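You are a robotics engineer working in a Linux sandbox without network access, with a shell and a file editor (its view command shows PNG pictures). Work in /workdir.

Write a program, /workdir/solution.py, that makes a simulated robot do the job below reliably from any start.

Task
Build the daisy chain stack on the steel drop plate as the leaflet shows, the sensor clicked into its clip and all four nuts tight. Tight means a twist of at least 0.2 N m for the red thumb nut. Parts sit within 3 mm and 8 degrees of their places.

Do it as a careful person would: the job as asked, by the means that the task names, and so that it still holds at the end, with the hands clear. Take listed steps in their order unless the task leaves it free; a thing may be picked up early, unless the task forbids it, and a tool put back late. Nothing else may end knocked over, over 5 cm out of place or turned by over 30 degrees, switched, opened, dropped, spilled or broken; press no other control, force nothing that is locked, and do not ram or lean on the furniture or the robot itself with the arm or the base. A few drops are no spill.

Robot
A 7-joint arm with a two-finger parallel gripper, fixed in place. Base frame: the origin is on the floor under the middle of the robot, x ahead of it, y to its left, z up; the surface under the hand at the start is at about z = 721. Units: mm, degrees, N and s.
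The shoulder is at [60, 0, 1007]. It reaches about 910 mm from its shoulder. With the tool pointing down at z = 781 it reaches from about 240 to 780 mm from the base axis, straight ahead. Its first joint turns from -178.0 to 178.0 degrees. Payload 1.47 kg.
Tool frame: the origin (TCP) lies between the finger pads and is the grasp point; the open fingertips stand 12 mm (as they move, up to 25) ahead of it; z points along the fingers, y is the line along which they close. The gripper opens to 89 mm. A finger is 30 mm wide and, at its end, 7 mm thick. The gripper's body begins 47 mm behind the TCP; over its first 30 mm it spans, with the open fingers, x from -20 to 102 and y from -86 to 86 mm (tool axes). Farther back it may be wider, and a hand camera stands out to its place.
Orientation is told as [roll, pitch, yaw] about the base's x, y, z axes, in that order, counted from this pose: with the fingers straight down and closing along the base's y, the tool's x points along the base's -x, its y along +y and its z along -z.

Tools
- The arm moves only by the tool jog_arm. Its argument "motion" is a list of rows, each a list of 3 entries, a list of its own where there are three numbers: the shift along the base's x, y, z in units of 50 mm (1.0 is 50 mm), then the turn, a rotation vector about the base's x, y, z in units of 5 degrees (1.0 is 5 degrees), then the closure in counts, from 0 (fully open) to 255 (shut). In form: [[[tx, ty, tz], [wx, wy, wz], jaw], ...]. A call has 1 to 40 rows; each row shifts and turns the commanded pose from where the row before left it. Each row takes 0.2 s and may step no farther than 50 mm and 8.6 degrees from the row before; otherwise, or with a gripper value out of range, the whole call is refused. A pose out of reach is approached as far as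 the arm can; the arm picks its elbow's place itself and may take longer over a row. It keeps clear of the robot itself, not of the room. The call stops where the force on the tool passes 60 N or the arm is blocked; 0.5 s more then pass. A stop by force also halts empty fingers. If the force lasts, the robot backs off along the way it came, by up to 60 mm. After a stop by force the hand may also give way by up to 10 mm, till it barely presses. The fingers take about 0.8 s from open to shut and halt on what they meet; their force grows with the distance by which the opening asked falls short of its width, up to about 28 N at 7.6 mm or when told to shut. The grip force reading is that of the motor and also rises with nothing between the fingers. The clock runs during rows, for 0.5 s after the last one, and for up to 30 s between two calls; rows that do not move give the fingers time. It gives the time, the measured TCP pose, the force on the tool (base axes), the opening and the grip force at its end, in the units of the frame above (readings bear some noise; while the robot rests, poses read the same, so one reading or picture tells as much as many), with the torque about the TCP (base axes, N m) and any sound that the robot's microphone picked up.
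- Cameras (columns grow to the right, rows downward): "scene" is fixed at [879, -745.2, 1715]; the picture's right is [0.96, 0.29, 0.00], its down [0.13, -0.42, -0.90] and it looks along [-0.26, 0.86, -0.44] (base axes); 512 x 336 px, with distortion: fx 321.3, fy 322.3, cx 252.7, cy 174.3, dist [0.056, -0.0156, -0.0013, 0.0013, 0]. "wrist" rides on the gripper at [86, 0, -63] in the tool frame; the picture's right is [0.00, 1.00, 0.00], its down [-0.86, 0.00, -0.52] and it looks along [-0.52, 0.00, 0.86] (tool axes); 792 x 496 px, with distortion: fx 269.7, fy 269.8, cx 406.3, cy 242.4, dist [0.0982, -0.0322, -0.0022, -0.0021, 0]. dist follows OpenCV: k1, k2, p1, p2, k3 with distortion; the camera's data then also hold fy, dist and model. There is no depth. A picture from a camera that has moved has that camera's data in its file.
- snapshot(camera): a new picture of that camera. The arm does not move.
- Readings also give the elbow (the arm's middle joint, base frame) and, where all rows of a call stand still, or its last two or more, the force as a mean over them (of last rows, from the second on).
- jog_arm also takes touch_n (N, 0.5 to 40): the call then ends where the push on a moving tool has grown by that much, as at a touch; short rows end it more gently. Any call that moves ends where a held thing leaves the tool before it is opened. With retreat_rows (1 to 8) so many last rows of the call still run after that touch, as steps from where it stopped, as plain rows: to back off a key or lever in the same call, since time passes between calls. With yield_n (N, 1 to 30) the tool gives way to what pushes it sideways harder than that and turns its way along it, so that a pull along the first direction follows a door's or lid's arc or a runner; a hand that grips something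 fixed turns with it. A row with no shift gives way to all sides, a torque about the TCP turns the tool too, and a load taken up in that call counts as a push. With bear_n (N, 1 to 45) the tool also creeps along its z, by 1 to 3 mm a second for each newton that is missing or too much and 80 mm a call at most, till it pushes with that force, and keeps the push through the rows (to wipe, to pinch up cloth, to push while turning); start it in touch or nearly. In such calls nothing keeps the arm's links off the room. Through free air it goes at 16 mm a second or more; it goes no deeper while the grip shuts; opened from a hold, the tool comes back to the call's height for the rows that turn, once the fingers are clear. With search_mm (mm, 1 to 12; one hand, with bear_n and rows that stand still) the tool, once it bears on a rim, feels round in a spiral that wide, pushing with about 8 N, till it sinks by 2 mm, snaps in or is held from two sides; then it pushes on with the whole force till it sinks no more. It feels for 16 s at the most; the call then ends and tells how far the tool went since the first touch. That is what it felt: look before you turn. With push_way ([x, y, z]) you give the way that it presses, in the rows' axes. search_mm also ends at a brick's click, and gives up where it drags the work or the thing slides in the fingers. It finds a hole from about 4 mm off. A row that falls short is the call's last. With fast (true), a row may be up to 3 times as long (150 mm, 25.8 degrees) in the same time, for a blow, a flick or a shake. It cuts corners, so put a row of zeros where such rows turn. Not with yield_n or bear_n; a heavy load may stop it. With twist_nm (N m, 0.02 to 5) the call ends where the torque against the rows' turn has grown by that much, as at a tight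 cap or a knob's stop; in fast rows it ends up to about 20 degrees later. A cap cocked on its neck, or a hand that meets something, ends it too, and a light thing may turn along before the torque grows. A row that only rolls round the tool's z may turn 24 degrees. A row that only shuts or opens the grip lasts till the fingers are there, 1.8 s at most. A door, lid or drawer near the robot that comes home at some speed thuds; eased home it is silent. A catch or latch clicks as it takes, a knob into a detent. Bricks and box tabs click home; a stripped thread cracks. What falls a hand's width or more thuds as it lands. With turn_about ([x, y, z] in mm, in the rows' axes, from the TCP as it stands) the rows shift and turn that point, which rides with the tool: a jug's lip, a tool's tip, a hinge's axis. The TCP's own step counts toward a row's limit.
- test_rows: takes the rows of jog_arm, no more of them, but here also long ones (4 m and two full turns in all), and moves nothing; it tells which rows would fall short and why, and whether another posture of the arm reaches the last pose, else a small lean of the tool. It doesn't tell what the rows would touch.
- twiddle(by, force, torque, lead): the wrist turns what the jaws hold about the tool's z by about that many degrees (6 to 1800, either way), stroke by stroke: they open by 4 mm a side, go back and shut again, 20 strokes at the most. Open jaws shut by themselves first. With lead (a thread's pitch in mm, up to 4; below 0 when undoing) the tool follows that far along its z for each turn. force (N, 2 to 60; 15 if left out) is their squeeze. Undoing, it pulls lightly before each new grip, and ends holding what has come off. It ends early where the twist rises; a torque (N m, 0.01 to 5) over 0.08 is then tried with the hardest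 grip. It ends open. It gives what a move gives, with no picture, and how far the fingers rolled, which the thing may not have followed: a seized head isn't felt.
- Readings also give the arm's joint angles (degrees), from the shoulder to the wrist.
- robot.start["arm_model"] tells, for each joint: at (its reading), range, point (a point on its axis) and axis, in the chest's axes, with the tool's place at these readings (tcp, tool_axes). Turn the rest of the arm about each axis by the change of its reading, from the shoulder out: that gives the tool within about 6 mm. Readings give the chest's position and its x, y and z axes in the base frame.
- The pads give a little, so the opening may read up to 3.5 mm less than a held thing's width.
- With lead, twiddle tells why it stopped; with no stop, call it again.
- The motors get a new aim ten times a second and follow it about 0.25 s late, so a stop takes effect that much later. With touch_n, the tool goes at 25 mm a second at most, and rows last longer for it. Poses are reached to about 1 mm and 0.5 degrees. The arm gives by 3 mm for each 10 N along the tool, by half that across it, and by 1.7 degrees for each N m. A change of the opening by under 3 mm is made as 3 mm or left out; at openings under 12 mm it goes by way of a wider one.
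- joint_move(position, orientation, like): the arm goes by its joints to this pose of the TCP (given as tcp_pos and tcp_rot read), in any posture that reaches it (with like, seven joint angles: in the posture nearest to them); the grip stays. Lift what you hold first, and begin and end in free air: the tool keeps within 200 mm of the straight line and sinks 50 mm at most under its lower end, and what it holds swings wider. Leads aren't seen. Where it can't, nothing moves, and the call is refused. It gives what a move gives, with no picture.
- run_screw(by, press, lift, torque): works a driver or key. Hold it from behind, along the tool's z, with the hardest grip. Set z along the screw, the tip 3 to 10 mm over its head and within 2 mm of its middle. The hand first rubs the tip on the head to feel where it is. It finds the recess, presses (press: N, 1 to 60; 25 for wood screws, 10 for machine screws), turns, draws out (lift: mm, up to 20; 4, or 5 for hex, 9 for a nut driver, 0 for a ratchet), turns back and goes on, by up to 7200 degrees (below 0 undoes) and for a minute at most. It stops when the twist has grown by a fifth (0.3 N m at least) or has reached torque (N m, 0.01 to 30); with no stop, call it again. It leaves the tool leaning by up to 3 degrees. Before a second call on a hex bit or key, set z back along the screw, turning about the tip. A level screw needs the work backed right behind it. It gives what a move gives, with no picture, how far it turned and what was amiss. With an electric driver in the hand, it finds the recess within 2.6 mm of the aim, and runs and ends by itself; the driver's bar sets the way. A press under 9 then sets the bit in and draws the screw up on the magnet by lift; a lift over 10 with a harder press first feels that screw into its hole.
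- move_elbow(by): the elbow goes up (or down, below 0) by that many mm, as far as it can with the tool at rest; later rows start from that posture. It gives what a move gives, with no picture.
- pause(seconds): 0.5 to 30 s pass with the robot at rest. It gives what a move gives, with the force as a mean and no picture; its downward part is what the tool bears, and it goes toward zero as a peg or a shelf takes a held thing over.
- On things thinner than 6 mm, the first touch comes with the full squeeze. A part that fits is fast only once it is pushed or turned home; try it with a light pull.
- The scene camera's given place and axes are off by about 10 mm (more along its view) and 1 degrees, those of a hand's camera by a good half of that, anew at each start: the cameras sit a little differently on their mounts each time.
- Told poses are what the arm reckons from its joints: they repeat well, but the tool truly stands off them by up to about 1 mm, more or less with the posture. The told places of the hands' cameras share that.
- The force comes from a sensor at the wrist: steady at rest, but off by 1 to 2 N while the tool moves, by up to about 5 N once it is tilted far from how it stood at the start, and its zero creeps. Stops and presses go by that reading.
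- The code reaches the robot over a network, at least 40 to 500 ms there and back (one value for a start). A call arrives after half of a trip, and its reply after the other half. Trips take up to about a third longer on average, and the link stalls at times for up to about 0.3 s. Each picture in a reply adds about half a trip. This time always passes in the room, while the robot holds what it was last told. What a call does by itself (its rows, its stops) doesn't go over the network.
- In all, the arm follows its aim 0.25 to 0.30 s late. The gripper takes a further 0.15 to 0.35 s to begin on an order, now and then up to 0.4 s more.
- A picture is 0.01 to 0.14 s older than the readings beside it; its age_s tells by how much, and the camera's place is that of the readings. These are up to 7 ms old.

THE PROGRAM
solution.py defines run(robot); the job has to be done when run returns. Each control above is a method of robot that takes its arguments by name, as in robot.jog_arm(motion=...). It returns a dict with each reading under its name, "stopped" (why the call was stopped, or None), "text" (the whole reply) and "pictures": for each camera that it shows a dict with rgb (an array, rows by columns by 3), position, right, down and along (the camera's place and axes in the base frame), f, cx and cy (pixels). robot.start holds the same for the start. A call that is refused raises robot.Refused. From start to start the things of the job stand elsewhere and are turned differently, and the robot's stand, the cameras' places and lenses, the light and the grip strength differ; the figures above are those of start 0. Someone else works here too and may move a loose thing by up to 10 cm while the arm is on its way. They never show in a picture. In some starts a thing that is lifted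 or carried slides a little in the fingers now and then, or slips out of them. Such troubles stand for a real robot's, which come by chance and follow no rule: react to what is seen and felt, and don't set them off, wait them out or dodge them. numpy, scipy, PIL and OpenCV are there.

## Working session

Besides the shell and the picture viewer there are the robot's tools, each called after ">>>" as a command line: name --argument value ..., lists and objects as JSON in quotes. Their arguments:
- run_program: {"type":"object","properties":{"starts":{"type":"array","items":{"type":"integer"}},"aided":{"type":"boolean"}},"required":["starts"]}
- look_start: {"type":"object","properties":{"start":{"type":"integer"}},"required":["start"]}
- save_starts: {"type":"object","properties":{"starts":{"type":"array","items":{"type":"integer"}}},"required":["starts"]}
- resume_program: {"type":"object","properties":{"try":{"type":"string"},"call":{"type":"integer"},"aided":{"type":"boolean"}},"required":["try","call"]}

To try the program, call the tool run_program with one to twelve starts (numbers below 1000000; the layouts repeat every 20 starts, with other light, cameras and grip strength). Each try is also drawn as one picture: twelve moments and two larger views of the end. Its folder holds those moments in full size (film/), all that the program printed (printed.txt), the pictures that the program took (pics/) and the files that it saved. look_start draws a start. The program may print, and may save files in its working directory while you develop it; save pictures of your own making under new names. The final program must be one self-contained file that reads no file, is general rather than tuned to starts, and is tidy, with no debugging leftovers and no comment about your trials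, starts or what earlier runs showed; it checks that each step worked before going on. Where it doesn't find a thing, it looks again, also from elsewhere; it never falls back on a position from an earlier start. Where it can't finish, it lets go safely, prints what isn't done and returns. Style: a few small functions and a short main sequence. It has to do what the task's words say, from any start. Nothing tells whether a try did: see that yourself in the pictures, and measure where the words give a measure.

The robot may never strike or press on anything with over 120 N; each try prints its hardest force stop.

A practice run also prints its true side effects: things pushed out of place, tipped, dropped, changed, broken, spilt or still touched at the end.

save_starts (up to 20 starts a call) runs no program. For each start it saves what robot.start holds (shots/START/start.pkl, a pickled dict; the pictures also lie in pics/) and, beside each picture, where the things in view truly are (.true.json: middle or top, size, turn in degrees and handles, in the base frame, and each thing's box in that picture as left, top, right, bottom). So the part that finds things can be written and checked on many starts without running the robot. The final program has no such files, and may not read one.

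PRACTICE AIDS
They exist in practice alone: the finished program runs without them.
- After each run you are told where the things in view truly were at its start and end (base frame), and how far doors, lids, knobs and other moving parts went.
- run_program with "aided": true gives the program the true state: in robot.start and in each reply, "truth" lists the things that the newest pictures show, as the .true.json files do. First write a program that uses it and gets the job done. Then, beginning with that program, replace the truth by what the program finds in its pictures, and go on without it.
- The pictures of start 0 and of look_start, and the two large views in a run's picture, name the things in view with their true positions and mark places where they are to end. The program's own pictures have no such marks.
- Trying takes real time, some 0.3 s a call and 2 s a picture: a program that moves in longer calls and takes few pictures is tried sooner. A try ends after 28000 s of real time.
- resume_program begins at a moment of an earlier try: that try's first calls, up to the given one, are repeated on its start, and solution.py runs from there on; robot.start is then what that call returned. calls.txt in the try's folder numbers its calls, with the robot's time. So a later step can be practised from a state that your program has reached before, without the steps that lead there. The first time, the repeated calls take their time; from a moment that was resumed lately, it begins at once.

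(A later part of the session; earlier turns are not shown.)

>>> run_program --starts '[40,41,42,23,24,25,26,27,28,29,30,31]' --aided true

```text
start 40: the program did not end by itself; ended at 41 s after 32 calls; force stops 0; side effects: none; picture: runs/011_start40/film.png
truly, at the start (base frame, mm): short silver spacer middle [575.0, 107.0, 727.0], turned 97.0 degrees; long brass spacer middle [501.0, 48.0, 733.0], turned -11.0 degrees; short silver spacer middle [384.0, 263.0, 727.0], turned -134.0 degrees; long brass spacer middle [672.0, 185.0, 733.0], turned 96.0 degrees; short silver spacer middle [521.0, 422.0, 727.0], turned 19.0 degrees; long brass spacer middle [669.0, 334.0, 733.0], turned 76.0 degrees; short silver spacer middle [505.0, 367.0, 727.0], turned 122.0 degrees; long brass spacer middle [390.0, 141.0, 733.0], turned -80.0 degrees; green daisy chain board middle [160.0, 468.0, 729.0], turned -82.0 degrees; blue daisy chain board middle [278.0, 623.0, 729.0], turned 11.0 degrees; red thumb nut middle [523.0, 319.0, 735.0], turned 55.0 degrees; red thumb nut middle [264.0, 258.0, 729.0], turned -124.0 degrees; red thumb nut middle [336.0, 230.0, 729.0], turned 4.0 degrees; red thumb nut middle [568.0, 243.0, 735.0], turned -75.0 degrees; purple shock sensor middle [404.0, 525.0, 729.0], turned -177.0 degrees; steel drop plate middle [360.0, 387.0, 751.0], turned -43.0 degrees
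truly, at the end (base frame, mm): short silver spacer middle [575.0, 107.0, 727.0], turned 97.0 degrees; long brass spacer middle [501.0, 48.0, 733.0], turned -11.0 degrees; short silver spacer middle [384.0, 263.0, 727.0], turned -134.0 degrees; long brass spacer middle [672.0, 185.0, 733.0], turned 96.0 degrees; short silver spacer middle [521.0, 422.0, 727.0], turned 19.0 degrees; long brass spacer middle [669.0, 334.0, 733.0], turned 76.0 degrees; short silver spacer middle [505.0, 367.0, 727.0], turned 122.0 degrees; long brass spacer middle [390.0, 141.0, 733.0], turned -80.0 degrees; green daisy chain board middle [160.0, 468.0, 729.0], turned -82.0 degrees; blue daisy chain board middle [278.0, 623.0, 729.0], turned 11.0 degrees; red thumb nut middle [523.0, 319.0, 735.0], turned 55.0 degrees; red thumb nut middle [264.0, 258.0, 729.0], turned -124.0 degrees; red thumb nut middle [336.0, 230.0, 729.0], turned 4.0 degrees; red thumb nut middle [568.0, 243.0, 735.0], turned -75.0 degrees; purple shock sensor middle [404.0, 525.0, 729.0], turned -177.0 degrees; steel drop plate middle [360.0, 387.0, 751.0], turned -43.0 degrees

start 41: the program ran to its end; ended at 786 s after 678 calls; force stops 0; side effects: none; picture: runs/011_start41/film.png
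truly, at the start (base frame, mm): short silver spacer middle [557.0, 139.0, 719.0], turned -111.0 degrees; long brass spacer middle [476.0, 162.0, 725.0], turned 107.0 degrees; short silver spacer middle [528.0, 396.0, 719.0], turned 1.0 degrees; long brass spacer middle [494.0, 488.0, 725.0], turned 125.0 degrees; long brass spacer middle [507.0, 118.0, 725.0], turned 48.0 degrees; short silver spacer middle [755.0, 286.0, 719.0], turned 12.0 degrees; long brass spacer middle [571.0, 352.0, 731.0], turned -51.0 degrees; green daisy chain board middle [148.0, 531.0, 721.0], turned -78.0 degrees; blue daisy chain board middle [290.0, 654.0, 721.0], turned -152.0 degrees; red thumb nut middle [640.0, 159.0, 720.0], turned 166.0 degrees; red thumb nut middle [342.0, 360.0, 720.0], turned -16.0 degrees; red thumb nut middle [543.0, 531.0, 720.0], turned -3.0 degrees; red thumb nut middle [391.0, 308.0, 720.0], turned -68.0 degrees; purple shock sensor middle [453.0, 531.0, 721.0], turned -45.0 degrees; red test lead middle [680.0, 60.0, 715.0]; yellow test lead middle [768.0, 45.0, 715.0]
truly, at the end (base frame, mm): short silver spacer middle [324.0, 476.0, 733.0], turned -65.0 degrees; long brass spacer middle [324.0, 476.0, 752.0], turned 149.0 degrees; short silver spacer middle [363.0, 520.0, 733.0], turned -53.0 degrees; long brass spacer middle [363.0, 520.0, 752.0], turned -142.0 degrees; green daisy chain board middle [385.0, 461.0, 747.0], turned -42.0 degrees; blue daisy chain board middle [386.0, 461.0, 772.0], turned -42.0 degrees; red thumb nut middle [640.0, 159.0, 720.0], turned 166.0 degrees; red thumb nut middle [342.0, 360.0, 720.0], turned -16.0 degrees; red thumb nut middle [543.0, 531.0, 720.0], turned -3.0 degrees; red thumb nut middle [391.0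, 308.0, 720.0], turned -68.0 degrees; purple shock sensor middle [456.0, 397.0, 739.0], turned 138.0 degrees; steel drop plate middle [397.0, 450.0, 743.0], turned -42.0 degrees
Stopped: the plate is out of sight. Not fitted: blue board, thumb nut, thumb nut, thumb nut, thumb nut

start 42: the program ran to its end; ended at 2078 s after 1137 calls; force stops 0; side effects: none; picture: runs/011_start42/film.png
truly, at the start (base frame, mm): short silver spacer middle [326.0, 324.0, 732.0], turned -9.0 degrees; long brass spacer middle [525.0, 196.0, 738.0], turned 16.0 degrees; long brass spacer middle [685.0, 29.0, 738.0], turned 94.0 degrees; short silver spacer middle [591.0, 377.0, 732.0], turned 142.0 degrees; long brass spacer middle [794.0, 117.0, 738.0], turned -120.0 degrees; short silver spacer middle [433.0, 76.0, 732.0], turned -4.0 degrees; long brass spacer middle [737.0, 90.0, 738.0], turned -150.0 degrees; green daisy chain board middle [270.0, 412.0, 735.0], turned -142.0 degrees; blue daisy chain board middle [392.0, 598.0, 735.0], turned 39.0 degrees; red thumb nut middle [641.0, 335.0, 734.0], turned 155.0 degrees; red thumb nut middle [678.0, 277.0, 734.0], turned 138.0 degrees; red thumb nut middle [558.0, 340.0, 734.0], turned 61.0 degrees; red thumb nut middle [345.0, 229.0, 734.0], turned 73.0 degrees; purple shock sensor middle [392.0, 491.0, 734.0], turned -117.0 degrees; steel drop plate middle [449.0, 304.0, 757.0], turned -49.0 degrees
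truly, at the end (base frame, mm): short silver spacer middle [424.0, 377.0, 746.0], turned -21.0 degrees; long brass spacer middle [424.0, 378.0, 766.0], turned -67.0 degrees; short silver spacer middle [380.0, 339.0, 746.0], turned -111.0 degrees; long brass spacer middle [380.0, 339.0, 766.0], turned 3.0 degrees; green daisy chain board middle [438.0, 316.0, 761.0], turned -49.0 degrees; blue daisy chain board middle [438.0, 317.0, 786.0], turned 130.0 degrees; red thumb nut middle [272.0, 284.0, 734.0], turned -23.0 degrees; red thumb nut middle [678.0, 277.0, 734.0], turned 138.0 degrees; red thumb nut middle [424.0, 377.0, 787.0], turned -170.0 degrees; red thumb nut middle [497.0, 292.0, 787.0], turned -176.0 degrees; purple shock sensor middle [500.0, 244.0, 753.0], turned 132.0 degrees; steel drop plate middle [449.0, 304.0, 757.0], turned -49.0 degrees; daisy chain stack leaflet middle [744.0, 444.0, 859.0], turned -49.0 degrees
Stopped: the plate is out of sight. Not fitted: thumb nut, thumb nut

start 23: the program did not end by itself; ended at 84 s after 45 calls; force stops 0; side effects: none; picture: runs/011_start23/film.png
truly, at the start (base frame, mm): short silver spacer middle [439.0, 235.0, 725.0], turned 90.0 degrees; long brass spacer middle [289.0, 306.0, 725.0], turned 82.0 degrees; short silver spacer middle [474.0, 283.0, 725.0], turned -164.0 degrees; long brass spacer middle [509.0, 165.0, 725.0], turned 148.0 degrees; short silver spacer middle [545.0, 545.0, 719.0], turned -126.0 degrees; long brass spacer middle [548.0, 354.0, 731.0], turned -165.0 degrees; short silver spacer middle [605.0, 302.0, 719.0], turned 132.0 degrees; long brass spacer middle [722.0, 396.0, 725.0], turned -71.0 degrees; green daisy chain board middle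 [129.0, 594.0, 721.0], turned 35.0 degrees; blue daisy chain board middle [220.0, 460.0, 721.0], turned -71.0 degrees; red thumb nut middle [442.0, 608.0, 720.0], turned 99.0 degrees; red thumb nut middle [508.0, 391.0, 727.0], turned 71.0 degrees; red thumb nut middle [344.0, 401.0, 720.0], turned -128.0 degrees; red thumb nut middle [369.0, 240.0, 720.0], turned 174.0 degrees; purple shock sensor middle [273.0, 752.0, 721.0], turned -167.0 degrees; steel drop plate middle [354.0, 512.0, 743.0], turned -47.0 degrees
truly, at the end (base frame, mm): short silver spacer middle [439.0, 235.0, 725.0], turned 90.0 degrees; long brass spacer middle [289.0, 306.0, 725.0], turned 82.0 degrees; short silver spacer middle [474.0, 283.0, 725.0], turned -164.0 degrees; long brass spacer middle [509.0, 165.0, 725.0], turned 148.0 degrees; long brass spacer middle [548.0, 354.0, 731.0], turned -165.0 degrees; short silver spacer middle [605.0, 302.0, 719.0], turned 132.0 degrees; long brass spacer middle [722.0, 396.0, 725.0], turned -71.0 degrees; green daisy chain board middle [129.0, 594.0, 721.0], turned 35.0 degrees; blue daisy chain board middle [220.0, 460.0, 721.0], turned -71.0 degrees; red thumb nut middle [508.0, 391.0, 727.0], turned 71.0 degrees; red thumb nut middle [344.0, 401.0, 720.0], turned -128.0 degrees; red thumb nut middle [369.0, 240.0, 720.0], turned 174.0 degrees; steel drop plate middle [354.0, 512.0, 743.0], turned -47.0 degrees; daisy chain stack leaflet middle [632.0, 699.0, 845.0], turned -42.0 degrees; red banana plug middle [701.0, 247.0, 719.0], turned -64.0 degrees; red test lead middle [618.0, 160.0, 715.0]

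start 24: the program ran to its end; ended at 79 s after 55 calls; force stops 0; side effects: none; picture: runs/011_start24/film.png
truly, at the start (base frame, mm): short silver spacer middle [396.0, 295.0, 730.0], turned -89.0 degrees; long brass spacer middle [439.0, 541.0, 736.0], turned 90.0 degrees; short silver spacer middle [483.0, 193.0, 736.0], turned -99.0 degrees; long brass spacer middle [513.0, 536.0, 736.0], turned 78.0 degrees; short silver spacer middle [680.0, 295.0, 730.0], turned 30.0 degrees; long brass spacer middle [468.0, 464.0, 736.0], turned 104.0 degrees; short silver spacer middle [311.0, 337.0, 730.0], turned 126.0 degrees; long brass spacer middle [241.0, 354.0, 736.0], turned -178.0 degrees; green daisy chain board middle [313.0, 782.0, 732.0], turned 44.0 degrees; blue daisy chain board middle [247.0, 648.0, 732.0], turned -32.0 degrees; red thumb nut middle [500.0, 293.0, 737.0], turned -120.0 degrees; red thumb nut middle [720.0, 247.0, 731.0], turned 1.0 degrees; red thumb nut middle [532.0, 140.0, 731.0], turned 168.0 degrees; red thumb nut middle [336.0, 285.0, 731.0], turned -166.0 degrees; purple shock sensor middle [420.0, 624.0, 732.0], turned 70.0 degrees; red test lead middle [599.0, 77.0, 726.0]
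truly, at the end (base frame, mm): long brass spacer middle [439.0, 541.0, 736.0], turned 90.0 degrees; long brass spacer middle [513.0, 536.0, 736.0], turned 78.0 degrees; long brass spacer middle [468.0, 464.0, 736.0], turned 104.0 degrees; long brass spacer middle [241.0, 354.0, 736.0], turned -178.0 degrees; green daisy chain board middle [313.0, 782.0, 732.0], turned 44.0 degrees; blue daisy chain board middle [247.0, 648.0, 732.0], turned -32.0 degrees; red thumb nut middle [500.0, 293.0, 737.0], turned -120.0 degrees; red thumb nut middle [720.0, 247.0, 731.0], turned 1.0 degrees; red thumb nut middle [532.0, 140.0, 731.0], turned 168.0 degrees; red thumb nut middle [336.0, 285.0, 731.0], turned -166.0 degrees; purple shock sensor middle [420.0, 624.0, 732.0], turned 70.0 degrees
Stopped: the steel drop plate wasn't found. Not fitted: sensor, silver spacer, silver spacer, silver spacer, silver spacer, green board, brass spacer, brass spacer, brass spacer, brass spacer, blue board, thumb nut, thumb nut, thumb nut, thumb nut

start 25: the program ran to its end; ended at 305 s after 214 calls; force stops 0; side effects: none; picture: runs/011_start25/film.png
truly, at the start (base frame, mm): short silver spacer middle [508.0, 194.0, 730.0], turned 119.0 degrees; long brass spacer middle [268.0, 279.0, 736.0], turned -22.0 degrees; short silver spacer middle [255.0, 374.0, 730.0], turned -22.0 degrees; long brass spacer middle [316.0, 684.0, 736.0], turned 144.0 degrees; short silver spacer middle [387.0, 180.0, 730.0], turned 178.0 degrees; long brass spacer middle [310.0, 373.0, 736.0], turned -85.0 degrees; short silver spacer middle [581.0, 250.0, 730.0], turned 164.0 degrees; long brass spacer middle [283.0, 338.0, 736.0], turned 51.0 degrees; green daisy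 chain board middle [109.0, 461.0, 732.0], turned 97.0 degrees; blue daisy chain board middle [203.0, 661.0, 732.0], turned 56.0 degrees; red thumb nut middle [428.0, 318.0, 737.0], turned 4.0 degrees; red thumb nut middle [452.0, 514.0, 731.0], turned -122.0 degrees; red thumb nut middle [442.0, 626.0, 731.0], turned 108.0 degrees; red thumb nut middle [395.0, 601.0, 731.0], turned 123.0 degrees; purple shock sensor middle [127.0, 712.0, 732.0], turned 1.0 degrees; steel drop plate middle [289.0, 500.0, 754.0], turned -39.0 degrees
truly, at the end (base frame, mm): long brass spacer middle [268.0, 279.0, 736.0], turned -22.0 degrees; short silver spacer middle [255.0, 374.0, 730.0], turned -22.0 degrees; long brass spacer middle [316.0, 684.0, 736.0], turned 144.0 degrees; short silver spacer middle [581.0, 250.0, 730.0], turned 164.0 degrees; long brass spacer middle [283.0, 338.0, 736.0], turned 51.0 degrees; green daisy chain board middle [109.0, 461.0, 732.0], turned 97.0 degrees; blue daisy chain board middle [203.0, 661.0, 732.0], turned 56.0 degrees; red thumb nut middle [428.0, 318.0, 737.0], turned 4.0 degrees; red thumb nut middle [452.0, 514.0, 731.0], turned -122.0 degrees; red thumb nut middle [442.0, 626.0, 731.0], turned 108.0 degrees; red thumb nut middle [395.0, 601.0, 731.0], turned 123.0 degrees; purple shock sensor middle [127.0, 712.0, 732.0], turned 1.0 degrees; steel drop plate middle [289.0, 500.0, 754.0], turned -39.0 degrees; daisy chain stack leaflet middle [444.0, 811.0, 856.0], turned -36.0 degrees
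Stopped: it is out of reach. Not fitted: sensor, silver spacer, silver spacer, silver spacer, silver spacer, green board, brass spacer, brass spacer, brass spacer, brass spacer, blue board, thumb nut, thumb nut, thumb nut, thumb nut

start 26: the program did not end by itself; ended at 45 s after 32 calls; force stops 0; side effects: none; picture: runs/011_start26/film.png
truly, at the start (base frame, mm): short silver spacer middle [704.0, -23.0, 733.0], turned -159.0 degrees; long brass spacer middle [620.0, 376.0, 739.0], turned 113.0 degrees; short silver spacer middle [579.0, -78.0, 733.0], turned -21.0 degrees; long brass spacer middle [489.0, 108.0, 739.0], turned -177.0 degrees; short silver spacer middle [388.0, 238.0, 733.0], turned 12.0 degrees; long brass spacer middle [316.0, -6.0, 739.0], turned 146.0 degrees; short silver spacer middle [615.0, 47.0, 739.0], turned 73.0 degrees; long brass spacer middle [378.0, 325.0, 739.0], turned -148.0 degrees; green daisy chain board middle [322.0, 437.0, 736.0], turned -112.0 degrees; blue daisy chain board middle [553.0, 470.0, 736.0], turned -178.0 degrees; red thumb nut middle [639.0, 217.0, 735.0], turned 7.0 degrees; red thumb nut middle [468.0, -109.0, 735.0], turned 18.0 degrees; red thumb nut middle [482.0, 26.0, 741.0], turned -144.0 degrees; red thumb nut middle [323.0, 146.0, 735.0], turned 140.0 degrees; purple shock sensor middle [637.0, 324.0, 735.0], turned 24.0 degrees; steel drop plate middle [472.0, 231.0, 758.0], turned -84.0 degrees
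truly, at the end (base frame, mm): long brass spacer middle [620.0, 376.0, 739.0], turned 113.0 degrees; short silver spacer middle [579.0, -78.0, 733.0], turned -21.0 degrees; long brass spacer middle [489.0, 108.0, 739.0], turned -177.0 degrees; short silver spacer middle [388.0, 238.0, 733.0], turned 12.0 degrees; long brass spacer middle [316.0, -6.0, 739.0], turned 146.0 degrees; short silver spacer middle [615.0, 47.0, 739.0], turned 73.0 degrees; long brass spacer middle [378.0, 325.0, 739.0], turned -148.0 degrees; green daisy chain board middle [322.0, 437.0, 736.0], turned -112.0 degrees; blue daisy chain board middle [553.0, 470.0, 736.0], turned -178.0 degrees; red thumb nut middle [639.0, 217.0, 735.0], turned 7.0 degrees; red thumb nut middle [468.0, -109.0, 735.0], turned 18.0 degrees; red thumb nut middle [482.0, 26.0, 741.0], turned -144.0 degrees; red thumb nut middle [323.0, 146.0, 735.0], turned 140.0 degrees; purple shock sensor middle [637.0, 324.0, 735.0], turned 24.0 degrees; steel drop plate middle [472.0, 231.0, 758.0], turned -84.0 degrees; daisy chain stack leaflet middle [803.0, 319.0, 860.0], turned -91.0 degrees

start 27: the program ran to its end; ended at 576 s after 415 calls; force stops 0; side effects: none; picture: runs/011_start27/film.png
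truly, at the start (base frame, mm): short silver spacer middle [188.0, 343.0, 716.0], turned -35.0 degrees; long brass spacer middle [352.0, 515.0, 722.0], turned 100.0 degrees; short silver spacer middle [380.0, 453.0, 716.0], turned 123.0 degrees; long brass spacer middle [381.0, 133.0, 722.0], turned 32.0 degrees; long brass spacer middle [331.0, 208.0, 722.0], turned -6.0 degrees; short silver spacer middle [582.0, 424.0, 716.0], turned -25.0 degrees; green daisy chain board middle [10.0, 618.0, 719.0], turned 145.0 degrees; blue daisy chain board middle [313.0, 657.0, 719.0], turned 125.0 degrees; red thumb nut middle [602.0, 616.0, 718.0], turned -176.0 degrees; red thumb nut middle [81.0, 424.0, 718.0], turned 138.0 degrees; red thumb nut middle [532.0, 285.0, 718.0], turned 159.0 degrees; red thumb nut middle [278.0, 314.0, 718.0], turned -37.0 degrees; steel drop plate middle [249.0, 487.0, 741.0], turned -41.0 degrees; red banana plug middle [527.0, 234.0, 717.0], turned 31.0 degrees; red test lead middle [573.0, 128.0, 713.0]; red banana plug middle [657.0, 237.0, 716.0], turned -30.0 degrees
truly, at the end (base frame, mm): long brass spacer middle [381.0, 133.0, 722.0], turned 32.0 degrees; long brass spacer middle [331.0, 208.0, 722.0], turned -6.0 degrees; green daisy chain board middle [17.0, 501.0, 719.0], turned -174.0 degrees; blue daisy chain board middle [313.0, 657.0, 719.0], turned 125.0 degrees; red thumb nut middle [532.0, 285.0, 718.0], turned 159.0 degrees; red thumb nut middle [278.0, 314.0, 718.0], turned -37.0 degrees; steel drop plate middle [249.0, 487.0, 741.0], turned -41.0 degrees; red banana plug middle [527.0, 234.0, 717.0], turned 31.0 degrees; red test lead middle [573.0, 128.0, 713.0]; yellow test lead middle [598.0, 23.0, 713.0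]; yellow banana plug middle [642.0, 148.0, 716.0], turned -37.0 degrees
Stopped: no loose silver spacer was found. Not fitted: silver spacer, green board, brass spacer, brass spacer, brass spacer, brass spacer, blue board, thumb nut, thumb nut, thumb nut, thumb nut

start 28: the program ran to its end; ended at 999 s after 664 calls; force stops 0; side effects: none; picture: runs/011_start28/film.png
truly, at the start (base frame, mm): short silver spacer middle [501.0, 464.0, 719.0], turned 3.0 degrees; long brass spacer middle [459.0, 365.0, 731.0], turned -175.0 degrees; short silver spacer middle [382.0, 409.0, 719.0], turned 66.0 degrees; long brass spacer middle [449.0, 507.0, 725.0], turned -163.0 degrees; short silver spacer middle [430.0, 137.0, 719.0], turned -111.0 degrees; long brass spacer middle [457.0, 281.0, 731.0], turned 104.0 degrees; short silver spacer middle [170.0, 390.0, 719.0], turned 151.0 degrees; long brass spacer middle [546.0, 441.0, 725.0], turned 162.0 degrees; green daisy chain board middle [34.0, 497.0, 721.0], turned 4.0 degrees; blue daisy chain board middle [115.0, 654.0, 721.0], turned -60.0 degrees; red thumb nut middle [361.0, 593.0, 720.0], turned -69.0 degrees; red thumb nut middle [535.0, 277.0, 720.0], turned -46.0 degrees; red thumb nut middle [408.0, 464.0, 720.0], turned 49.0 degrees; red thumb nut middle [320.0, 327.0, 720.0], turned 155.0 degrees; purple shock sensor middle [311.0, 536.0, 721.0], turned 154.0 degrees; steel drop plate middle [258.0, 455.0, 743.0], turned -38.0 degrees
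truly, at the end (base frame, mm): short silver spacer middle [184.0, 477.0, 733.0], turned 143.0 degrees; short silver spacer middle [219.0, 522.0, 733.0], turned 6.0 degrees; long brass spacer middle [220.0, 522.0, 752.0], turned -2.0 degrees; long brass spacer middle [183.0, 477.0, 752.0], turned -140.0 degrees; green daisy chain board middle [246.0, 464.0, 747.0], turned -38.0 degrees; blue daisy chain board middle [246.0, 465.0, 773.0], turned -38.0 degrees; red thumb nut middle [361.0, 593.0, 720.0], turned -69.0 degrees; red thumb nut middle [535.0, 277.0, 720.0], turned -46.0 degrees; red thumb nut middle [408.0, 464.0, 720.0], turned 49.0 degrees; red thumb nut middle [320.0, 327.0, 720.0], turned 155.0 degrees; purple shock sensor middle [320.0, 406.0, 739.0], turned -39.0 degrees; steel drop plate middle [258.0, 455.0, 743.0], turned -38.0 degrees
Stopped: the plate is out of sight. Not fitted: blue board, thumb nut, thumb nut, thumb nut, thumb nut

start 29: the program ran to its end; ended at 1193 s after 987 calls; force stops 0; side effects: none; picture: runs/011_start29/film.png
truly, at the start (base frame, mm): short silver spacer middle [425.0, 554.0, 727.0], turned 14.0 degrees; long brass spacer middle [624.0, 281.0, 733.0], turned -154.0 degrees; short silver spacer middle [479.0, 72.0, 727.0], turned 169.0 degrees; long brass spacer middle [677.0, 280.0, 733.0], turned -44.0 degrees; short silver spacer middle [146.0, 398.0, 727.0], turned 48.0 degrees; long brass spacer middle [629.0, 399.0, 733.0], turned 125.0 degrees; short silver spacer middle [46.0, 550.0, 727.0], turned -130.0 degrees; long brass spacer middle [398.0, 147.0, 733.0], turned 100.0 degrees; green daisy chain board middle [262.0, 335.0, 729.0], turned -45.0 degrees; blue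 daisy chain board middle [193.0, 636.0, 729.0], turned -44.0 degrees; red thumb nut middle [383.0, 597.0, 728.0], turned -30.0 degrees; red thumb nut middle [662.0, 473.0, 728.0], turned 133.0 degrees; red thumb nut middle [311.0, 602.0, 728.0], turned -132.0 degrees; red thumb nut middle [452.0, 493.0, 728.0], turned 179.0 degrees; purple shock sensor middle [116.0, 525.0, 729.0], turned -156.0 degrees; steel drop plate middle [315.0, 463.0, 751.0], turned -45.0 degrees
truly, at the end (base frame, mm): short silver spacer middle [285.0, 537.0, 740.0], turned -139.0 degrees; long brass spacer middle [245.0, 496.0, 760.0], turned 141.0 degrees; long brass spacer middle [285.0, 538.0, 760.0], turned -43.0 degrees; short silver spacer middle [245.0, 496.0, 740.0], turned -42.0 degrees; green daisy chain board middle [305.0, 479.0, 755.0], turned -44.0 degrees; blue daisy chain board middle [305.0, 479.0, 780.0], turned -43.0 degrees; red thumb nut middle [383.0, 597.0, 728.0], turned -30.0 degrees; red thumb nut middle [662.0, 473.0, 728.0], turned 133.0 degrees; red thumb nut middle [127.0, 453.0, 728.0], turned 93.0 degrees; red thumb nut middle [452.0, 493.0, 728.0], turned 179.0 degrees; purple shock sensor middle [374.0, 413.0, 747.0], turned -44.0 degrees; steel drop plate middle [317.0, 467.0, 751.0], turned -44.0 degrees; daisy chain stack leaflet middle [540.0, 697.0, 853.0], turned -46.0 degrees
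Stopped: the plate is out of sight. Not fitted: thumb nut, thumb nut, thumb nut, thumb nut

start 30: the program ran to its end; ended at 518 s after 374 calls; force stops 0; side effects: none; picture: runs/011_start30/film.png
truly, at the start (base frame, mm): short silver spacer middle [488.0, 596.0, 718.0], turned 85.0 degrees; long brass spacer middle [347.0, 267.0, 724.0], turned -46.0 degrees; short silver spacer middle [283.0, 419.0, 718.0], turned -164.0 degrees; long brass spacer middle [530.0, 261.0, 730.0], turned 28.0 degrees; short silver spacer middle [371.0, 195.0, 718.0], turned 82.0 degrees; long brass spacer middle [571.0, 408.0, 724.0], turned 174.0 degrees; short silver spacer middle [520.0, 482.0, 718.0], turned -174.0 degrees; long brass spacer middle [677.0, 213.0, 724.0], turned 66.0 degrees; green daisy chain board middle [168.0, 515.0, 720.0], turned -65.0 degrees; blue daisy chain board middle [379.0, 726.0, 720.0], turned -162.0 degrees; red thumb nut middle [664.0, 378.0, 719.0], turned 161.0 degrees; red thumb nut middle [481.0, 49.0, 719.0], turned -162.0 degrees; red thumb nut middle [603.0, 309.0, 725.0], turned 91.0 degrees; red thumb nut middle [466.0, 285.0, 719.0], turned -13.0 degrees; purple shock sensor middle [465.0, 546.0, 720.0], turned 47.0 degrees; red test lead middle [597.0, 32.0, 714.0]
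truly, at the end (base frame, mm): short silver spacer middle [283.0, 419.0, 718.0], turned -164.0 degrees; green daisy chain board middle [168.0, 515.0, 720.0], turned -65.0 degrees; blue daisy chain board middle [379.0, 726.0, 720.0], turned -162.0 degrees; red thumb nut middle [481.0, 49.0, 719.0], turned -162.0 degrees; purple shock sensor middle [271.0, 548.0, 720.0], turned -21.0 degrees; steel drop plate middle [411.0, 429.0, 742.0], turned -51.0 degrees; daisy chain stack leaflet middle [674.0, 581.0, 845.0], turned -50.0 degrees
Stopped: something is in the fingers' way. Not fitted: sensor, silver spacer, silver spacer, silver spacer, silver spacer, green board, brass spacer, brass spacer, brass spacer, brass spacer, blue board, thumb nut, thumb nut, thumb nut, thumb nut

start 31: the program did not end by itself; ended at 45 s after 32 calls; force stops 0; side effects: none; picture: runs/011_start31/film.png
truly, at the start (base frame, mm): short silver spacer middle [671.0, 365.0, 720.0], turned -143.0 degrees; short silver spacer middle [426.0, 547.0, 720.0], turned 50.0 degrees; long brass spacer middle [281.0, 316.0, 726.0], turned 127.0 degrees; long brass spacer middle [482.0, 298.0, 732.0], turned 88.0 degrees; short silver spacer middle [350.0, 559.0, 720.0], turned -129.0 degrees; long brass spacer middle [344.0, 280.0, 726.0], turned -37.0 degrees; green daisy chain board middle [77.0, 520.0, 722.0], turned -79.0 degrees; red thumb nut middle [384.0, 305.0, 721.0], turned -28.0 degrees; red thumb nut middle [578.0, 222.0, 721.0], turned -94.0 degrees; red thumb nut middle [467.0, 520.0, 721.0], turned -116.0 degrees; red thumb nut middle [548.0, 390.0, 727.0], turned -57.0 degrees; purple shock sensor middle [341.0, 700.0, 722.0], turned 148.0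 degrees; red test lead middle [641.0, 90.0, 716.0]; red banana plug middle [707.0, 179.0, 720.0], turned -51.0 degrees; red banana plug middle [726.0, 176.0, 720.0], turned -38.0 degrees; yellow banana plug middle [765.0, 190.0, 720.0], turned -12.0 degrees
truly, at the end (base frame, mm): short silver spacer middle [671.0, 365.0, 720.0], turned -143.0 degrees; long brass spacer middle [280.0, 398.0, 726.0], turned 161.0 degrees; short silver spacer middle [426.0, 547.0, 720.0], turned 50.0 degrees; long brass spacer middle [281.0, 316.0, 726.0], turned 127.0 degrees; short silver spacer middle [321.0, 600.0, 720.0], turned -35.0 degrees; long brass spacer middle [482.0, 298.0, 732.0], turned 88.0 degrees; short silver spacer middle [350.0, 559.0, 720.0], turned -129.0 degrees; long brass spacer middle [344.0, 280.0, 726.0], turned -37.0 degrees; green daisy chain board middle [77.0, 520.0, 722.0], turned -79.0 degrees; blue daisy chain board middle [209.0, 678.0, 722.0], turned -44.0 degrees; red thumb nut middle [384.0, 305.0, 721.0], turned -28.0 degrees; red thumb nut middle [578.0, 222.0, 721.0], turned -94.0 degrees; red thumb nut middle [467.0, 520.0, 721.0], turned -116.0 degrees; red thumb nut middle [548.0, 390.0, 727.0], turned -57.0 degrees; purple shock sensor middle [341.0, 700.0, 722.0], turned 148.0 degrees; steel drop plate middle [333.0, 454.0, 744.0], turned -38.0 degrees
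```

```bash
cd /workdir; for s in 40 23 26 31; do echo == $s; ls runs/011_start$s | tr '\n' ' '; tail -n 3 runs/011_start$s/printed.txt; tail -n 2 runs/011_start$s/log.txt | cut -c1-200; done; free -m; cat /sys/fs/cgroup/memory.max /sys/fs/cgroup/memory.peak /sys/fs/cgroup/memory.events 2>/dev/null; nproc; grep END runs/011*/log.txt
```

```text
== 40
calls.txt film film.png log.txt pics printed.txt solution.py 32 41   > get_to_know.take_stock.find green board: green  [160.4  468.14 720.62] yaw -81.6 tilt 0.0/-109 s=0.67
32 41   > get_to_know.take_stock.find blue board: blue b [277.97 624.21 720.56] yaw 10.7 tilt 0.0/-15 s=0.69
== 23
calls.txt film film.png log.txt pics printed.txt solution.py 42 82 on_seat.open  [341.1, 522.9, 827.1] [0.3, 0.0, -120.1] F [0.2, -0.1, -0.2] Tz -0.01 w 88.4 J7 9   
43 83 on_seat.follow_plate.look_at.travel.move  [377.6, 473.3, 827.1] [0.2, 0.0, -120.0] F [-0.3, -0.1, 0.0] Tz -0.01 w 88.4 J7 3   
== 26
calls.txt film film.png log.txt pics printed.txt solution.py 32 45   > get_to_know.take_stock.find blue board: blue b [552.57 469.59 727.55] yaw -177.7 tilt 0.0/-144 s=0.74
32 45   > get_to_know.take_stock.find sensor: sensor [625.1  319.7  735.59] yaw -61.1 tilt 89.8/24 s=0.60
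== 31
calls.txt film film.png log.txt pics printed.txt solution.py 32 44   > get_to_know.take_stock.find silver spacer: silver [321.52 600.18 712.73] yaw -0.0 tilt 0.0/69 s=0.65 | silver [350.45 558.2  713.02] yaw -0.0 tilt 0.0/93 s=0.58 | silver [426.03 546.5  712.7
32 44   > get_to_know.take_stock.find brass spacer: brass  [279.85 397.97 712.51] yaw 0.0 tilt 0.0/0 s=0.69 | brass  [281.6  316.08 713.07] yaw 0.0 tilt 0.0/40 s=0.68 | brass  [343.62 280.35 713.22] y
               total        used        free      shared  buff/cache   available
Mem:            3984         310        3725          13         145        3674
Swap:              0           0           0
2
runs/011_start24/log.txt:55 79 END real 147
runs/011_start25/log.txt:214 305 END real 398
runs/011_start27/log.txt:415 576 END real 698
runs/011_start28/log.txt:664 998 END real 1239
runs/011_start29/log.txt:987 1193 END real 1604
runs/011_start30/log.txt:374 518 END real 596
runs/011_start41/log.txt:678 786 END real 1145
runs/011_start42/log.txt:1137 2078 END real 3405
```

```bash
cd /workdir; cat > dev/M <<'E'
#!/bin/bash
# M runprefix : mishaps and step times
for d in /workdir/runs/$1*; do echo "== $(basename $d) done at: $(grep DONE $d/log.txt | awk '{printf "%s ",$2}')"; grep "MISHAP\|REFUSED\|CRASH\|Error" $d/log.txt | sed -E 's/MISHAP //; s/fetch\.//; s/__init__//' | cut -c1-110 | awk '{k=$0; sub(/^[0-9]+ [0-9]+ /,"",k); if(k==p){printf ",%s",$1}else{printf "\n  %s @%s",k,$1}; p=k} END{print ""}' | grep .; done
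E
chmod +x dev/M; dev/M 011; for s in 41 42 28 29 27; do echo $s; grep "on_seat.rate" runs/011_start$s/log.txt | awk '{for(i=1;i<=NF;i++) if($i ~ /^s=/) printf "%s:%s:%s ",$1,substr($5,1,2),substr($i,4)}'; echo; done
```

```text
== 011_start23 done at: 
  locate.plan_grasp.choose it is out of reach @40
== 011_start24 done at: 
  get_to_know the steel drop plate wasn't found @54
== 011_start25 done at: 
  locate.plan_grasp.choose it is out of reach @39,68,97,126,155,184,213
== 011_start26 done at: 
== 011_start27 done at: 156 226 304 345 
  pick.grasp the silver spacer has moved @106
  put_on.line_up the silver spacer has slid in the fingers @170
  pick.grasp the silver spacer has moved @255,278,297
  pick.rise.move. the silver spacer slipped out of the fingers @319
  pick.grasp the silver spacer has moved @336,376
  locate no loose silver spacer was found @414
== 011_start28 done at: 211 289 334 383 427 504 562 616 662 711 
  put_on.line_up the blue board has slid in the fingers @490
  on_seat.follow_plate the plate is out of sight @563,583,603,623,643,663
== 011_start29 done at: 442 495 542 628 664 758 818 862 904 941 1037 
  click_in the sensor didn't click in @122
  grasp the sensor has moved @134
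  on_seat.follow_plate the plate is out of sight @155
  grasp the sensor has moved @166
  pick.grasp the sensor has moved @239
  lower_home the silver spacer didn't go home @435
  pick.grasp the green board has moved @520
  on_seat.follow_plate the plate is out of sight @797,817
  put_on.line_up.follow_plate the plate is out of sight @860
  on_seat.follow_plate the plate is out of sight @886,906,926,946,966,986
== 011_start30 done at: 
  pick.grasp something is in the fingers' way @126,146,166,233,306,353,372
== 011_start31 done at: 
== 011_start40 done at: 
== 011_start41 done at: 166 211 278 312 384 445 503 534 565 604 
  on_seat.follow_plate the plate is out of sight @557,577,597,617,637,657,677
== 011_start42 done at: 229 296 380 431 488 643 698 750 803 901 1030 1439 1846 
  put_on.line_up.follow_plate the plate is out of sight @310
  on_seat.follow_plate the plate is out of sight @588,740,904
  put_on.line_up.follow_plate the plate is out of sight @1010
  on_seat.follow_plate the plate is out of sight @1036,1056,1076,1096,1116,1136
41
115:se:.44 154:si:.43 206:si:.40 237:si:.43 295:si:.39 348:gr:.65 397:br:.37 428:br:.49 459:br:.45 496:br:.42 
42
117:se:.41 160:si:.43 209:si:.41 240:si:.41 277:si:.38 322:gr:.00 369:gr:.67 406:br:.49 437:br:.46 469:br:.43 527:br:.47 608:bl:.69 760:th:.69 804:th:.68 910:th:.63 976:th:.68 
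28
121:se:.42 171:si:.40 202:si:.42 233:si:.44 264:si:.43 317:gr:.61 354:br:.48 392:br:.45 423:br:.41 454:br:.42 502:bl:.00 
29
129:se:.23 161:se:.26 179:se:.18 252:se:.17 328:se:.43 371:si:.38 408:si:.38 447:si:.02 478:si:.37 509:si:.47 533:gr:.00 593:gr:.57 636:br:.45 674:br:.46 705:br:.45 736:br:.37 829:bl:.65 
27
95:se:.42 113:si:0.02 150:si:.37 182:si:0.01 213:si:.37 244:si:.34 262:si:0.02 285:si:0.00 304:si:0.01 325:si:0.05 343:si:0.01 383:si:0.00 
```

```bash
cd /workdir; W=165 dev/L 011_start42 660 805 "TRUE\|travel"
```

```text
660 1136 screw_down.regrip_nut.roll [421.8 377.4 812.7] [0.2 -0.2 13.7] F [0.5 0.4 -0.6] Tz -0.01 w 38.3 J7 -140 
661 1138 screw_down.regrip_nut [422.2 377.8 811.8] [0.2 -0.2 13.6] F [0.2 0.5 -0.6] Tz -0.02 w 38.3 J7 -140 
662 1140 screw_down.regrip_nut.shut.open [422.7 377.0 811.8] [0.1 -0.2 13.6] F [0.6 -1.6 -0.5] Tz -0.01 w 24.4 J7 -140 
663 1143 screw_down.roll {twist_nm: 0.15} [422.8 377.0 811.1] [-0.1 0.0 73.6] F [3.4 0.5 -0.8] Tz 0.01 w 24.4 J7 140 
664 1145 screw_down.regrip_nut.open [421.2 377.8 812.0] [-0.1 0.0 74.1] F [0.6 0.4 -0.8] Tz -0.02 w 38.3 J7 140 
665 1149 screw_down.regrip_nut.roll [423.0 377.4 812.1] [0.2 0.1 14.2] F [0.4 0.4 -0.8] Tz -0.02 w 38.3 J7 -140 
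666 1150 screw_down.regrip_nut [422.1 377.9 811.3] [0.2 -0.1 14.2] F [0.2 0.5 -0.8] Tz -0.02 w 38.3 J7 -140 
667 1152 screw_down.regrip_nut.shut.open [422.2 377.2 811.1] [0.1 0.0 14.2] F [0.8 -2.0 -0.4] Tz -0.02 w 24.4 J7 -140 
668 1156 screw_down.roll {twist_nm: 0.15} [422.6 376.6 810.3] [0.0 0.0 73.9] F [3.2 0.3 -0.9] Tz 0.0 w 24.4 J7 140 
669 1158 screw_down.regrip_nut.open [422.2 377.8 811.4] [-0.1 0.0 73.9] F [0.4 0.5 -0.7] Tz -0.02 w 38.3 J7 140 
670 1162 screw_down.regrip_nut.roll [421.9 377.3 810.9] [0.1 0.1 14.1] F [0.6 0.3 -0.6] Tz -0.01 w 38.3 J7 -140 
671 1163 screw_down.regrip_nut [422.2 377.2 811.2] [0.1 0.1 13.8] F [0.5 0.3 -0.6] Tz -0.01 w 38.3 J7 -140 
672 1164 screw_down.regrip_nut.shut.open [422.2 377.0 811.2] [0.0 0.1 13.8] F [0.6 0.1 -0.5] Tz -0.01 w 24.4 J7 -140 
673 1168 screw_down.roll {twist_nm: 0.15} [422.6 376.6 810.2] [0.1 0.1 73.6] F [1.9 -0.9 -0.9] Tz -0.03 w 24.1 J7 140 
674 1170 screw_down.regrip_nut.open [422.4 377.6 811.4] [0.1 0.1 73.8] F [0.3 0.5 -0.7] Tz -0.02 w 38.0 J7 140 
675 1173 screw_down.regrip_nut.roll [422.1 377.6 811.2] [0.1 -0.2 13.7] F [0.2 0.6 -0.7] Tz -0.02 w 38.0 J7 -139 
676 1174 screw_down.regrip_nut [422.1 377.4 810.2] [0.1 -0.2 13.4] F [0.4 0.5 -0.6] Tz -0.01 w 38.0 J7 -139 
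677 1176 screw_down.regrip_nut.shut.open [422.2 377.1 810.3] [0.0 -0.2 13.4] F [0.5 -0.6 -0.4] Tz 0.0 w 24.1 J7 -139 
678 1180 screw_down.roll {twist_nm: 0.15} [422.7 376.5 809.4] [0.0 0.1 74.3] F [2.1 -0.5 -0.9] Tz -0.01 w 24.1 J7 140 
679 1182 screw_down.regrip_nut.open [422.4 377.9 810.2] [0.0 0.2 74.5] F [0.3 0.2 -0.4] Tz -0.01 w 38.0 J7 140 
680 1185 screw_down.regrip_nut.roll [422.3 377.9 809.8] [0.2 0.0 14.2] F [0.1 0.6 -0.6] Tz -0.02 w 38.0 J7 -140 
681 1186 screw_down.regrip_nut [422.0 377.3 809.0] [0.2 0.1 14.0] F [0.2 0.6 -0.6] Tz -0.01 w 38.0 J7 -140 
682 1188 screw_down.regrip_nut.shut.open [422.1 377.1 809.0] [0.1 0.1 14.0] F [0.4 -0.4 -0.6] Tz -0.01 w 24.1 J7 -140 
683 1190 screw_down.roll {twist_nm: 0.15} [422.1 377.5 808.9] [0.1 0.1 -24.6] F [0.8 1.3 -0.5] Tz 0.0 w 24.1 J7 -104 
684 1192 screw_down.roll {twist_nm: 0.12} [422.3 377.5 808.8] [0.1 0.0 -36.3] F [0.5 0.2 -0.6] Tz -0.11 w 24.1 J7 -93 STOP stopped in row 3: the torque grew by the a
685 1193 screw_down.regrip_nut.open [422.2 377.5 808.8] [0.1 0.0 -36.2] F [0.1 0.2 -0.7] Tz -0.02 w 38.0 J7 -93 
686 1195 screw_down.regrip_nut.roll [422.5 378.0 809.0] [0.1 -0.2 31.1] F [-0.1 0.2 -0.5] Tz -0.02 w 38.0 J7 -155 
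687 1196 screw_down.regrip_nut [422.3 378.1 809.0] [0.1 -0.1 30.9] F [0.0 0.3 -0.7] Tz -0.02 w 38.0 J7 -155 
688 1198 screw_down.regrip_nut.shut.open [422.9 377.0 809.0] [0.1 -0.1 30.8] F [1.1 -2.0 -0.5] Tz -0.04 w 24.4 J7 -155 
689 1210 screw_down.roll {twist_nm: 0.3} [422.5 377.5 808.7] [-0.1 0.1 -26.6] F [-0.2 0.0 -0.3] Tz 0.18 w 24.1 J7 -102 
690 1212 screw_down.roll {twist_nm: 0.12} [422.7 377.4 808.6] [-0.1 0.1 -28.6] F [0.4 0.5 -0.7] Tz 0.02 w 24.1 J7 -100 STOP stopped in row 2: the torque grew by the 
691 1213 screw_down.regrip_nut.open [422.6 377.4 808.6] [-0.1 0.1 -28.5] F [0.3 0.3 -0.9] Tz -0.02 w 38.0 J7 -100 
692 1215 screw_down.regrip_nut.roll [422.1 377.7 808.8] [-0.1 0.0 31.7] F [0.4 0.2 -0.9] Tz -0.02 w 38.0 J7 -155 
693 1216 screw_down.regrip_nut [422.3 377.6 808.9] [-0.1 0.0 31.4] F [0.4 0.6 -0.7] Tz -0.02 w 38.0 J7 -155 
694 1218 screw_down.regrip_nut.shut.open [422.7 377.0 809.0] [-0.2 0.0 31.4] F [1.4 -1.2 -0.6] Tz 0.03 w 24.1 J7 -155 
695 1229 screw_down.roll {twist_nm: 0.3} [422.5 377.5 808.6] [-0.1 0.4 -26.2] F [0.1 0.7 -0.4] Tz 0.09 w 23.5 J7 -103 
696 1230 screw_down.roll {twist_nm: 0.12} [422.4 377.6 808.5] [-0.1 0.4 -27.9] F [0.3 0.7 -0.3] Tz -0.09 w 24.1 J7 -101 STOP stopped in row 2: the torque grew by the
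697 1232 screw_down.regrip_nut.open [422.4 377.6 808.5] [-0.1 0.4 -27.8] F [0.4 0.3 -0.6] Tz -0.02 w 38.0 J7 -101 
698 1233 screw_down.regrip_nut.roll [421.4 378.0 808.8] [-0.2 0.3 31.2] F [0.1 0.5 -0.5] Tz -0.01 w 38.0 J7 -155 
699 1234 screw_down.regrip_nut [421.6 377.9 808.9] [-0.2 0.2 31.0] F [0.1 0.6 -0.7] Tz -0.01 w 38.0 J7 -155 
700 1236 screw_down.regrip_nut.shut.open [422.3 377.1 808.7] [-0.2 0.3 31.0] F [0.7 -1.8 -0.2] Tz 0.03 w 24.1 J7 -155 
701 1247 screw_down.roll {twist_nm: 0.3} [422.1 377.8 808.6] [-0.1 0.3 -26.7] F [0.1 1.0 -0.4] Tz 0.06 w 24.1 J7 -102 
702 1248 screw_down.roll {twist_nm: 0.12} [422.0 377.9 808.6] [-0.1 0.3 -29.7] F [-0.3 0.7 -0.4] Tz -0.1 w 24.1 J7 -99 STOP stopped in row 2: the torque grew by the 
703 1250 screw_down.regrip_nut.open [422.1 377.9 808.5] [-0.1 0.3 -29.7] F [-0.1 0.6 -0.5] Tz -0.01 w 38.0 J7 -99 
704 1252 screw_down.regrip_nut.roll [421.7 377.6 808.8] [-0.1 0.2 31.6] F [0.4 0.1 -0.5] Tz -0.02 w 38.0 J7 -155 
705 1253 screw_down.regrip_nut [422.0 377.5 809.1] [-0.1 0.2 31.3] F [0.1 0.4 -0.8] Tz -0.01 w 38.0 J7 -155 
706 1255 screw_down.regrip_nut.shut.open [422.3 377.0 809.0] [-0.2 0.2 31.3] F [0.9 -1.0 -0.6] Tz -0.03 w 23.5 J7 -155 
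707 1266 screw_down.roll {twist_nm: 0.3} [422.0 377.8 808.6] [-0.2 0.5 -26.7] F [0.0 0.7 -0.6] Tz 0.0 w 24.1 J7 -102 
708 1268 screw_down.roll {twist_nm: 0.12} [422.4 377.6 808.6] [-0.1 0.5 -29.2] F [1.0 0.0 -0.5] Tz -0.02 w 23.5 J7 -100 STOP stopped in row 2: the torque grew by the
709 1270 screw_down.regrip_nut.open [422.2 377.9 808.6] [-0.1 0.5 -29.2] F [0.2 0.3 -0.7] Tz -0.02 w 38.0 J7 -100 
710 1271 screw_down.regrip_nut.roll [422.3 377.3 808.5] [-0.1 0.4 31.3] F [0.3 0.4 -0.6] Tz -0.01 w 38.0 J7 -155 
711 1272 screw_down.regrip_nut [422.0 378.3 808.6] [-0.1 0.4 31.3] F [0.3 0.3 -0.7] Tz -0.01 w 38.0 J7 -155 
712 1274 screw_down.regrip_nut.shut.open [422.7 377.4 808.5] [-0.2 0.4 31.1] F [1.4 -2.1 -0.3] Tz -0.03 w 24.1 J7 -155 
713 1285 screw_down.roll {twist_nm: 0.3} [422.2 377.9 808.3] [-0.2 0.7 -26.7] F [-0.3 0.0 -1.0] Tz -0.07 w 24.1 J7 -102 
714 1287 screw_down.roll {twist_nm: 0.12} [422.6 377.7 808.3] [-0.1 0.8 -31.5] F [0.1 0.0 -0.5] Tz -0.13 w 23.5 J7 -98 STOP stopped in row 3: the torque grew by the 
715 1288 screw_down.regrip_nut.open [422.2 377.8 808.1] [-0.1 0.7 -31.4] F [-0.1 0.4 -0.7] Tz -0.01 w 38.0 J7 -98 
716 1290 screw_down.regrip_nut.roll [422.0 377.3 807.9] [-0.2 0.7 31.0] F [0.0 0.2 -0.6] Tz -0.02 w 38.0 J7 -154 
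717 1291 screw_down.regrip_nut [422.0 377.4 808.2] [-0.2 0.6 30.7] F [0.2 0.1 -0.6] Tz -0.02 w 38.0 J7 -154 
718 1293 screw_down.regrip_nut.shut.open [422.2 377.1 808.2] [-0.2 0.6 30.7] F [0.3 -0.8 -0.9] Tz -0.01 w 24.1 J7 -154 
719 1302 screw_down.roll {twist_nm: 0.3} [421.9 377.6 808.0] [-0.2 0.8 -6.8] F [0.1 0.3 -0.7] Tz 0.0 w 24.1 J7 -120 STOP stopped in row 27: the torque grew by the am
720 1304 let_go.open [421.9 377.6 807.9] [-0.2 0.8 -6.8] F [0.2 0.3 -0.6] Tz -0.02 w 36.0 J7 -120 
722 1307 on_seat.open [422.0 377.5 840.3] [-0.3 0.8 -6.8] F [0.1 0.2 -0.6] Tz -0.02 w 88.7 J7 -121 
726 1311 > on_seat.follow_plate.rate steel [448.27 304.11 726.6 ] yaw -49.0 tilt 0.0/-58 s=0.00 loc [-0.27 0.3 0. ]
732 1322 > on_seat.follow_plate.find_plate.find clip: 
740 1332 > on_seat.follow_plate.find_plate.find clip: 
740 1332 MISHAP on_seat.follow_plate the plate is out of sight
741 1334 recover.let_go.open [297.0 431.6 841.2] [-0.1 20.1 -142.0] F [1.0 1.2 -0.7] Tz -0.05 w 88.7 J7 48 
742 1335 on_seat.open [297.0 431.6 841.2] [-0.1 20.1 -142.0] F [0.9 1.2 -0.8] Tz -0.04 w 88.7 J7 48 
746 1339 > on_seat.follow_plate.rate steel [447.95 304.4 726.6 ] yaw -49.0 tilt 0.0/-77 s=0.08 loc [-0.7 0.25 -0. ]
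752 1347 > on_seat.follow_plate.find_plate.find clip: 
760 1357 > on_seat.follow_plate.find_plate.find clip: clip [499.64 244.5 726.59] yaw 40.5 tilt 0.0/16 s=0.30
760 1357 > on_seat.follow_plate.find_plate.rate steel [447.89 303.89 726.81] yaw -48.9 tilt 0.0/-61 s=0.36 loc [-0.35 -0.13 0.21]
760 1357 > on_seat.rate thumb [422.71 377.29 779.65] yaw -48.9 tilt 0.0/-60 s=0.69 loc [-71.87 29.27 53.05]
762 1362 grasp.open [297.0 432.2 840.8] [-0.1 20.0 -142.2] F [0.6 1.1 -0.7] Tz -0.05 w 40.0 J7 48 
765 1366 > grasp.rate thumb [422.93 377.4 779.65] yaw -48.9 tilt 0.0/-60 s=0.58 loc [-71.81 29.51 53.05]
766 1369 grasp {touch_n: 4} [422.4 376.8 808.3] [0.0 0.1 -89.0] F [-0.1 0.4 -0.7] Tz -0.01 w 40.0 J7 -42 
767 1371 grasp.shut.open [422.9 376.9 808.6] [0.0 0.1 -89.1] F [2.1 0.9 -0.8] Tz -0.05 w 24.1 J7 -42 
768 1373 screw_down.regrip_nut.open [422.4 376.9 808.3] [0.0 0.1 -89.1] F [-0.2 0.1 -0.9] Tz -0.02 w 38.0 J7 -41 
769 1375 screw_down.regrip_nut.roll [422.3 376.9 808.7] [-0.3 -0.2 29.7] F [-0.1 0.4 -0.4] Tz -0.03 w 38.0 J7 -150 
770 1376 screw_down.regrip_nut [422.5 377.6 808.2] [-0.1 -0.2 29.6] F [-0.1 0.1 -0.5] Tz -0.02 w 38.0 J7 -150 
771 1378 screw_down.regrip_nut.shut.open [422.5 377.4 808.2] [-0.2 -0.2 29.6] F [0.2 -0.1 -0.5] Tz -0.06 w 24.1 J7 -150 
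772 1380 screw_down.roll {twist_nm: 0.12} [422.6 377.4 808.2] [-0.1 -0.2 26.9] F [0.4 -0.2 -0.7] Tz -0.15 w 23.5 J7 -148 STOP stopped in row 2: the torque grew by th
773 1381 screw_down.regrip_nut.open [422.5 377.5 808.2] [-0.2 -0.2 27.1] F [0.2 0.1 -0.8] Tz -0.02 w 38.0 J7 -148 
774 1382 screw_down.regrip_nut.roll [422.9 377.1 808.2] [-0.2 -0.3 39.5] F [0.2 0.2 -0.7] Tz -0.01 w 38.0 J7 -159 
775 1384 screw_down.regrip_nut [422.7 377.2 808.3] [-0.2 -0.3 39.4] F [0.1 0.1 -0.6] Tz -0.02 w 38.0 J7 -159 
776 1386 screw_down.regrip_nut.shut.open [422.6 377.4 808.3] [-0.2 -0.3 39.4] F [-0.1 0.4 -0.4] Tz 0.05 w 24.4 J7 -159 
777 1396 screw_down.roll {twist_nm: 0.3} [422.2 377.7 807.9] [-0.1 -0.2 -18.3] F [-0.3 0.1 -0.6] Tz 0.13 w 24.4 J7 -106 
778 1398 screw_down.roll {twist_nm: 0.12} [423.0 377.4 808.0] [0.0 -0.1 -36.8] F [0.9 -0.3 -1.0] Tz -0.05 w 24.1 J7 -89 STOP stopped in row 4: the torque grew by the
779 1400 screw_down.regrip_nut.open [422.5 377.8 807.9] [0.0 -0.1 -36.8] F [0.0 0.1 -0.7] Tz -0.02 w 38.0 J7 -89 
780 1402 screw_down.regrip_nut.roll [422.0 377.8 808.0] [0.0 -0.2 35.0] F [-0.2 0.3 -0.4] Tz -0.02 w 38.0 J7 -154 
781 1403 screw_down.regrip_nut [422.3 377.4 807.9] [0.0 -0.2 34.7] F [0.1 0.0 -0.5] Tz -0.02 w 38.0 J7 -154 
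782 1405 screw_down.regrip_nut.shut.open [422.5 377.2 807.8] [-0.1 -0.2 34.6] F [0.4 -1.1 -0.3] Tz 0.01 w 24.4 J7 -154 
783 1409 screw_down.roll {twist_nm: 0.3} [422.4 377.3 807.8] [-0.1 -0.2 21.1] F [0.0 0.4 -0.6] Tz 0.05 w 24.1 J7 -141 STOP stopped in row 10: the torque grew by the 
784 1410 let_go.open [422.4 377.3 807.8] [-0.2 -0.2 21.2] F [0.1 -0.1 -0.8] Tz -0.01 w 36.0 J7 -141 
786 1414 on_seat.open [422.3 377.4 840.5] [-0.1 -0.2 21.2] F [0.0 0.1 -0.8] Tz -0.03 w 88.7 J7 -143 
790 1417 > on_seat.follow_plate.rate steel [448.13 303.93 726.6 ] yaw -49.0 tilt 0.0/-55 s=0.04 loc [0.12 0.21 0. ]
796 1429 > on_seat.follow_plate.find_plate.find clip: 
804 1439 > on_seat.follow_plate.find_plate.find clip: clip [499.74 244.46 726.6 ] yaw 40.9 tilt 0.0/41 s=0.30
804 1439 > on_seat.follow_plate.find_plate.rate steel [448.03 303.87 726.76] yaw -49.1 tilt 0.0/-157 s=0.38 loc [0.11 0.09 0.16]
804 1439 > on_seat.rate thumb [422.87 377.26 779.59] yaw -49.1 tilt 0.0/-167 s=0.68 loc [-71.93 29.08 52.99]
804 1439 > .do_step DONE thumb nut
805 1442 locate.open [296.6 431.8 841.4] [0.0 20.0 -142.0] F [0.8 0.9 -0.5] Tz -0.04 w 88.7 J7 50 
```

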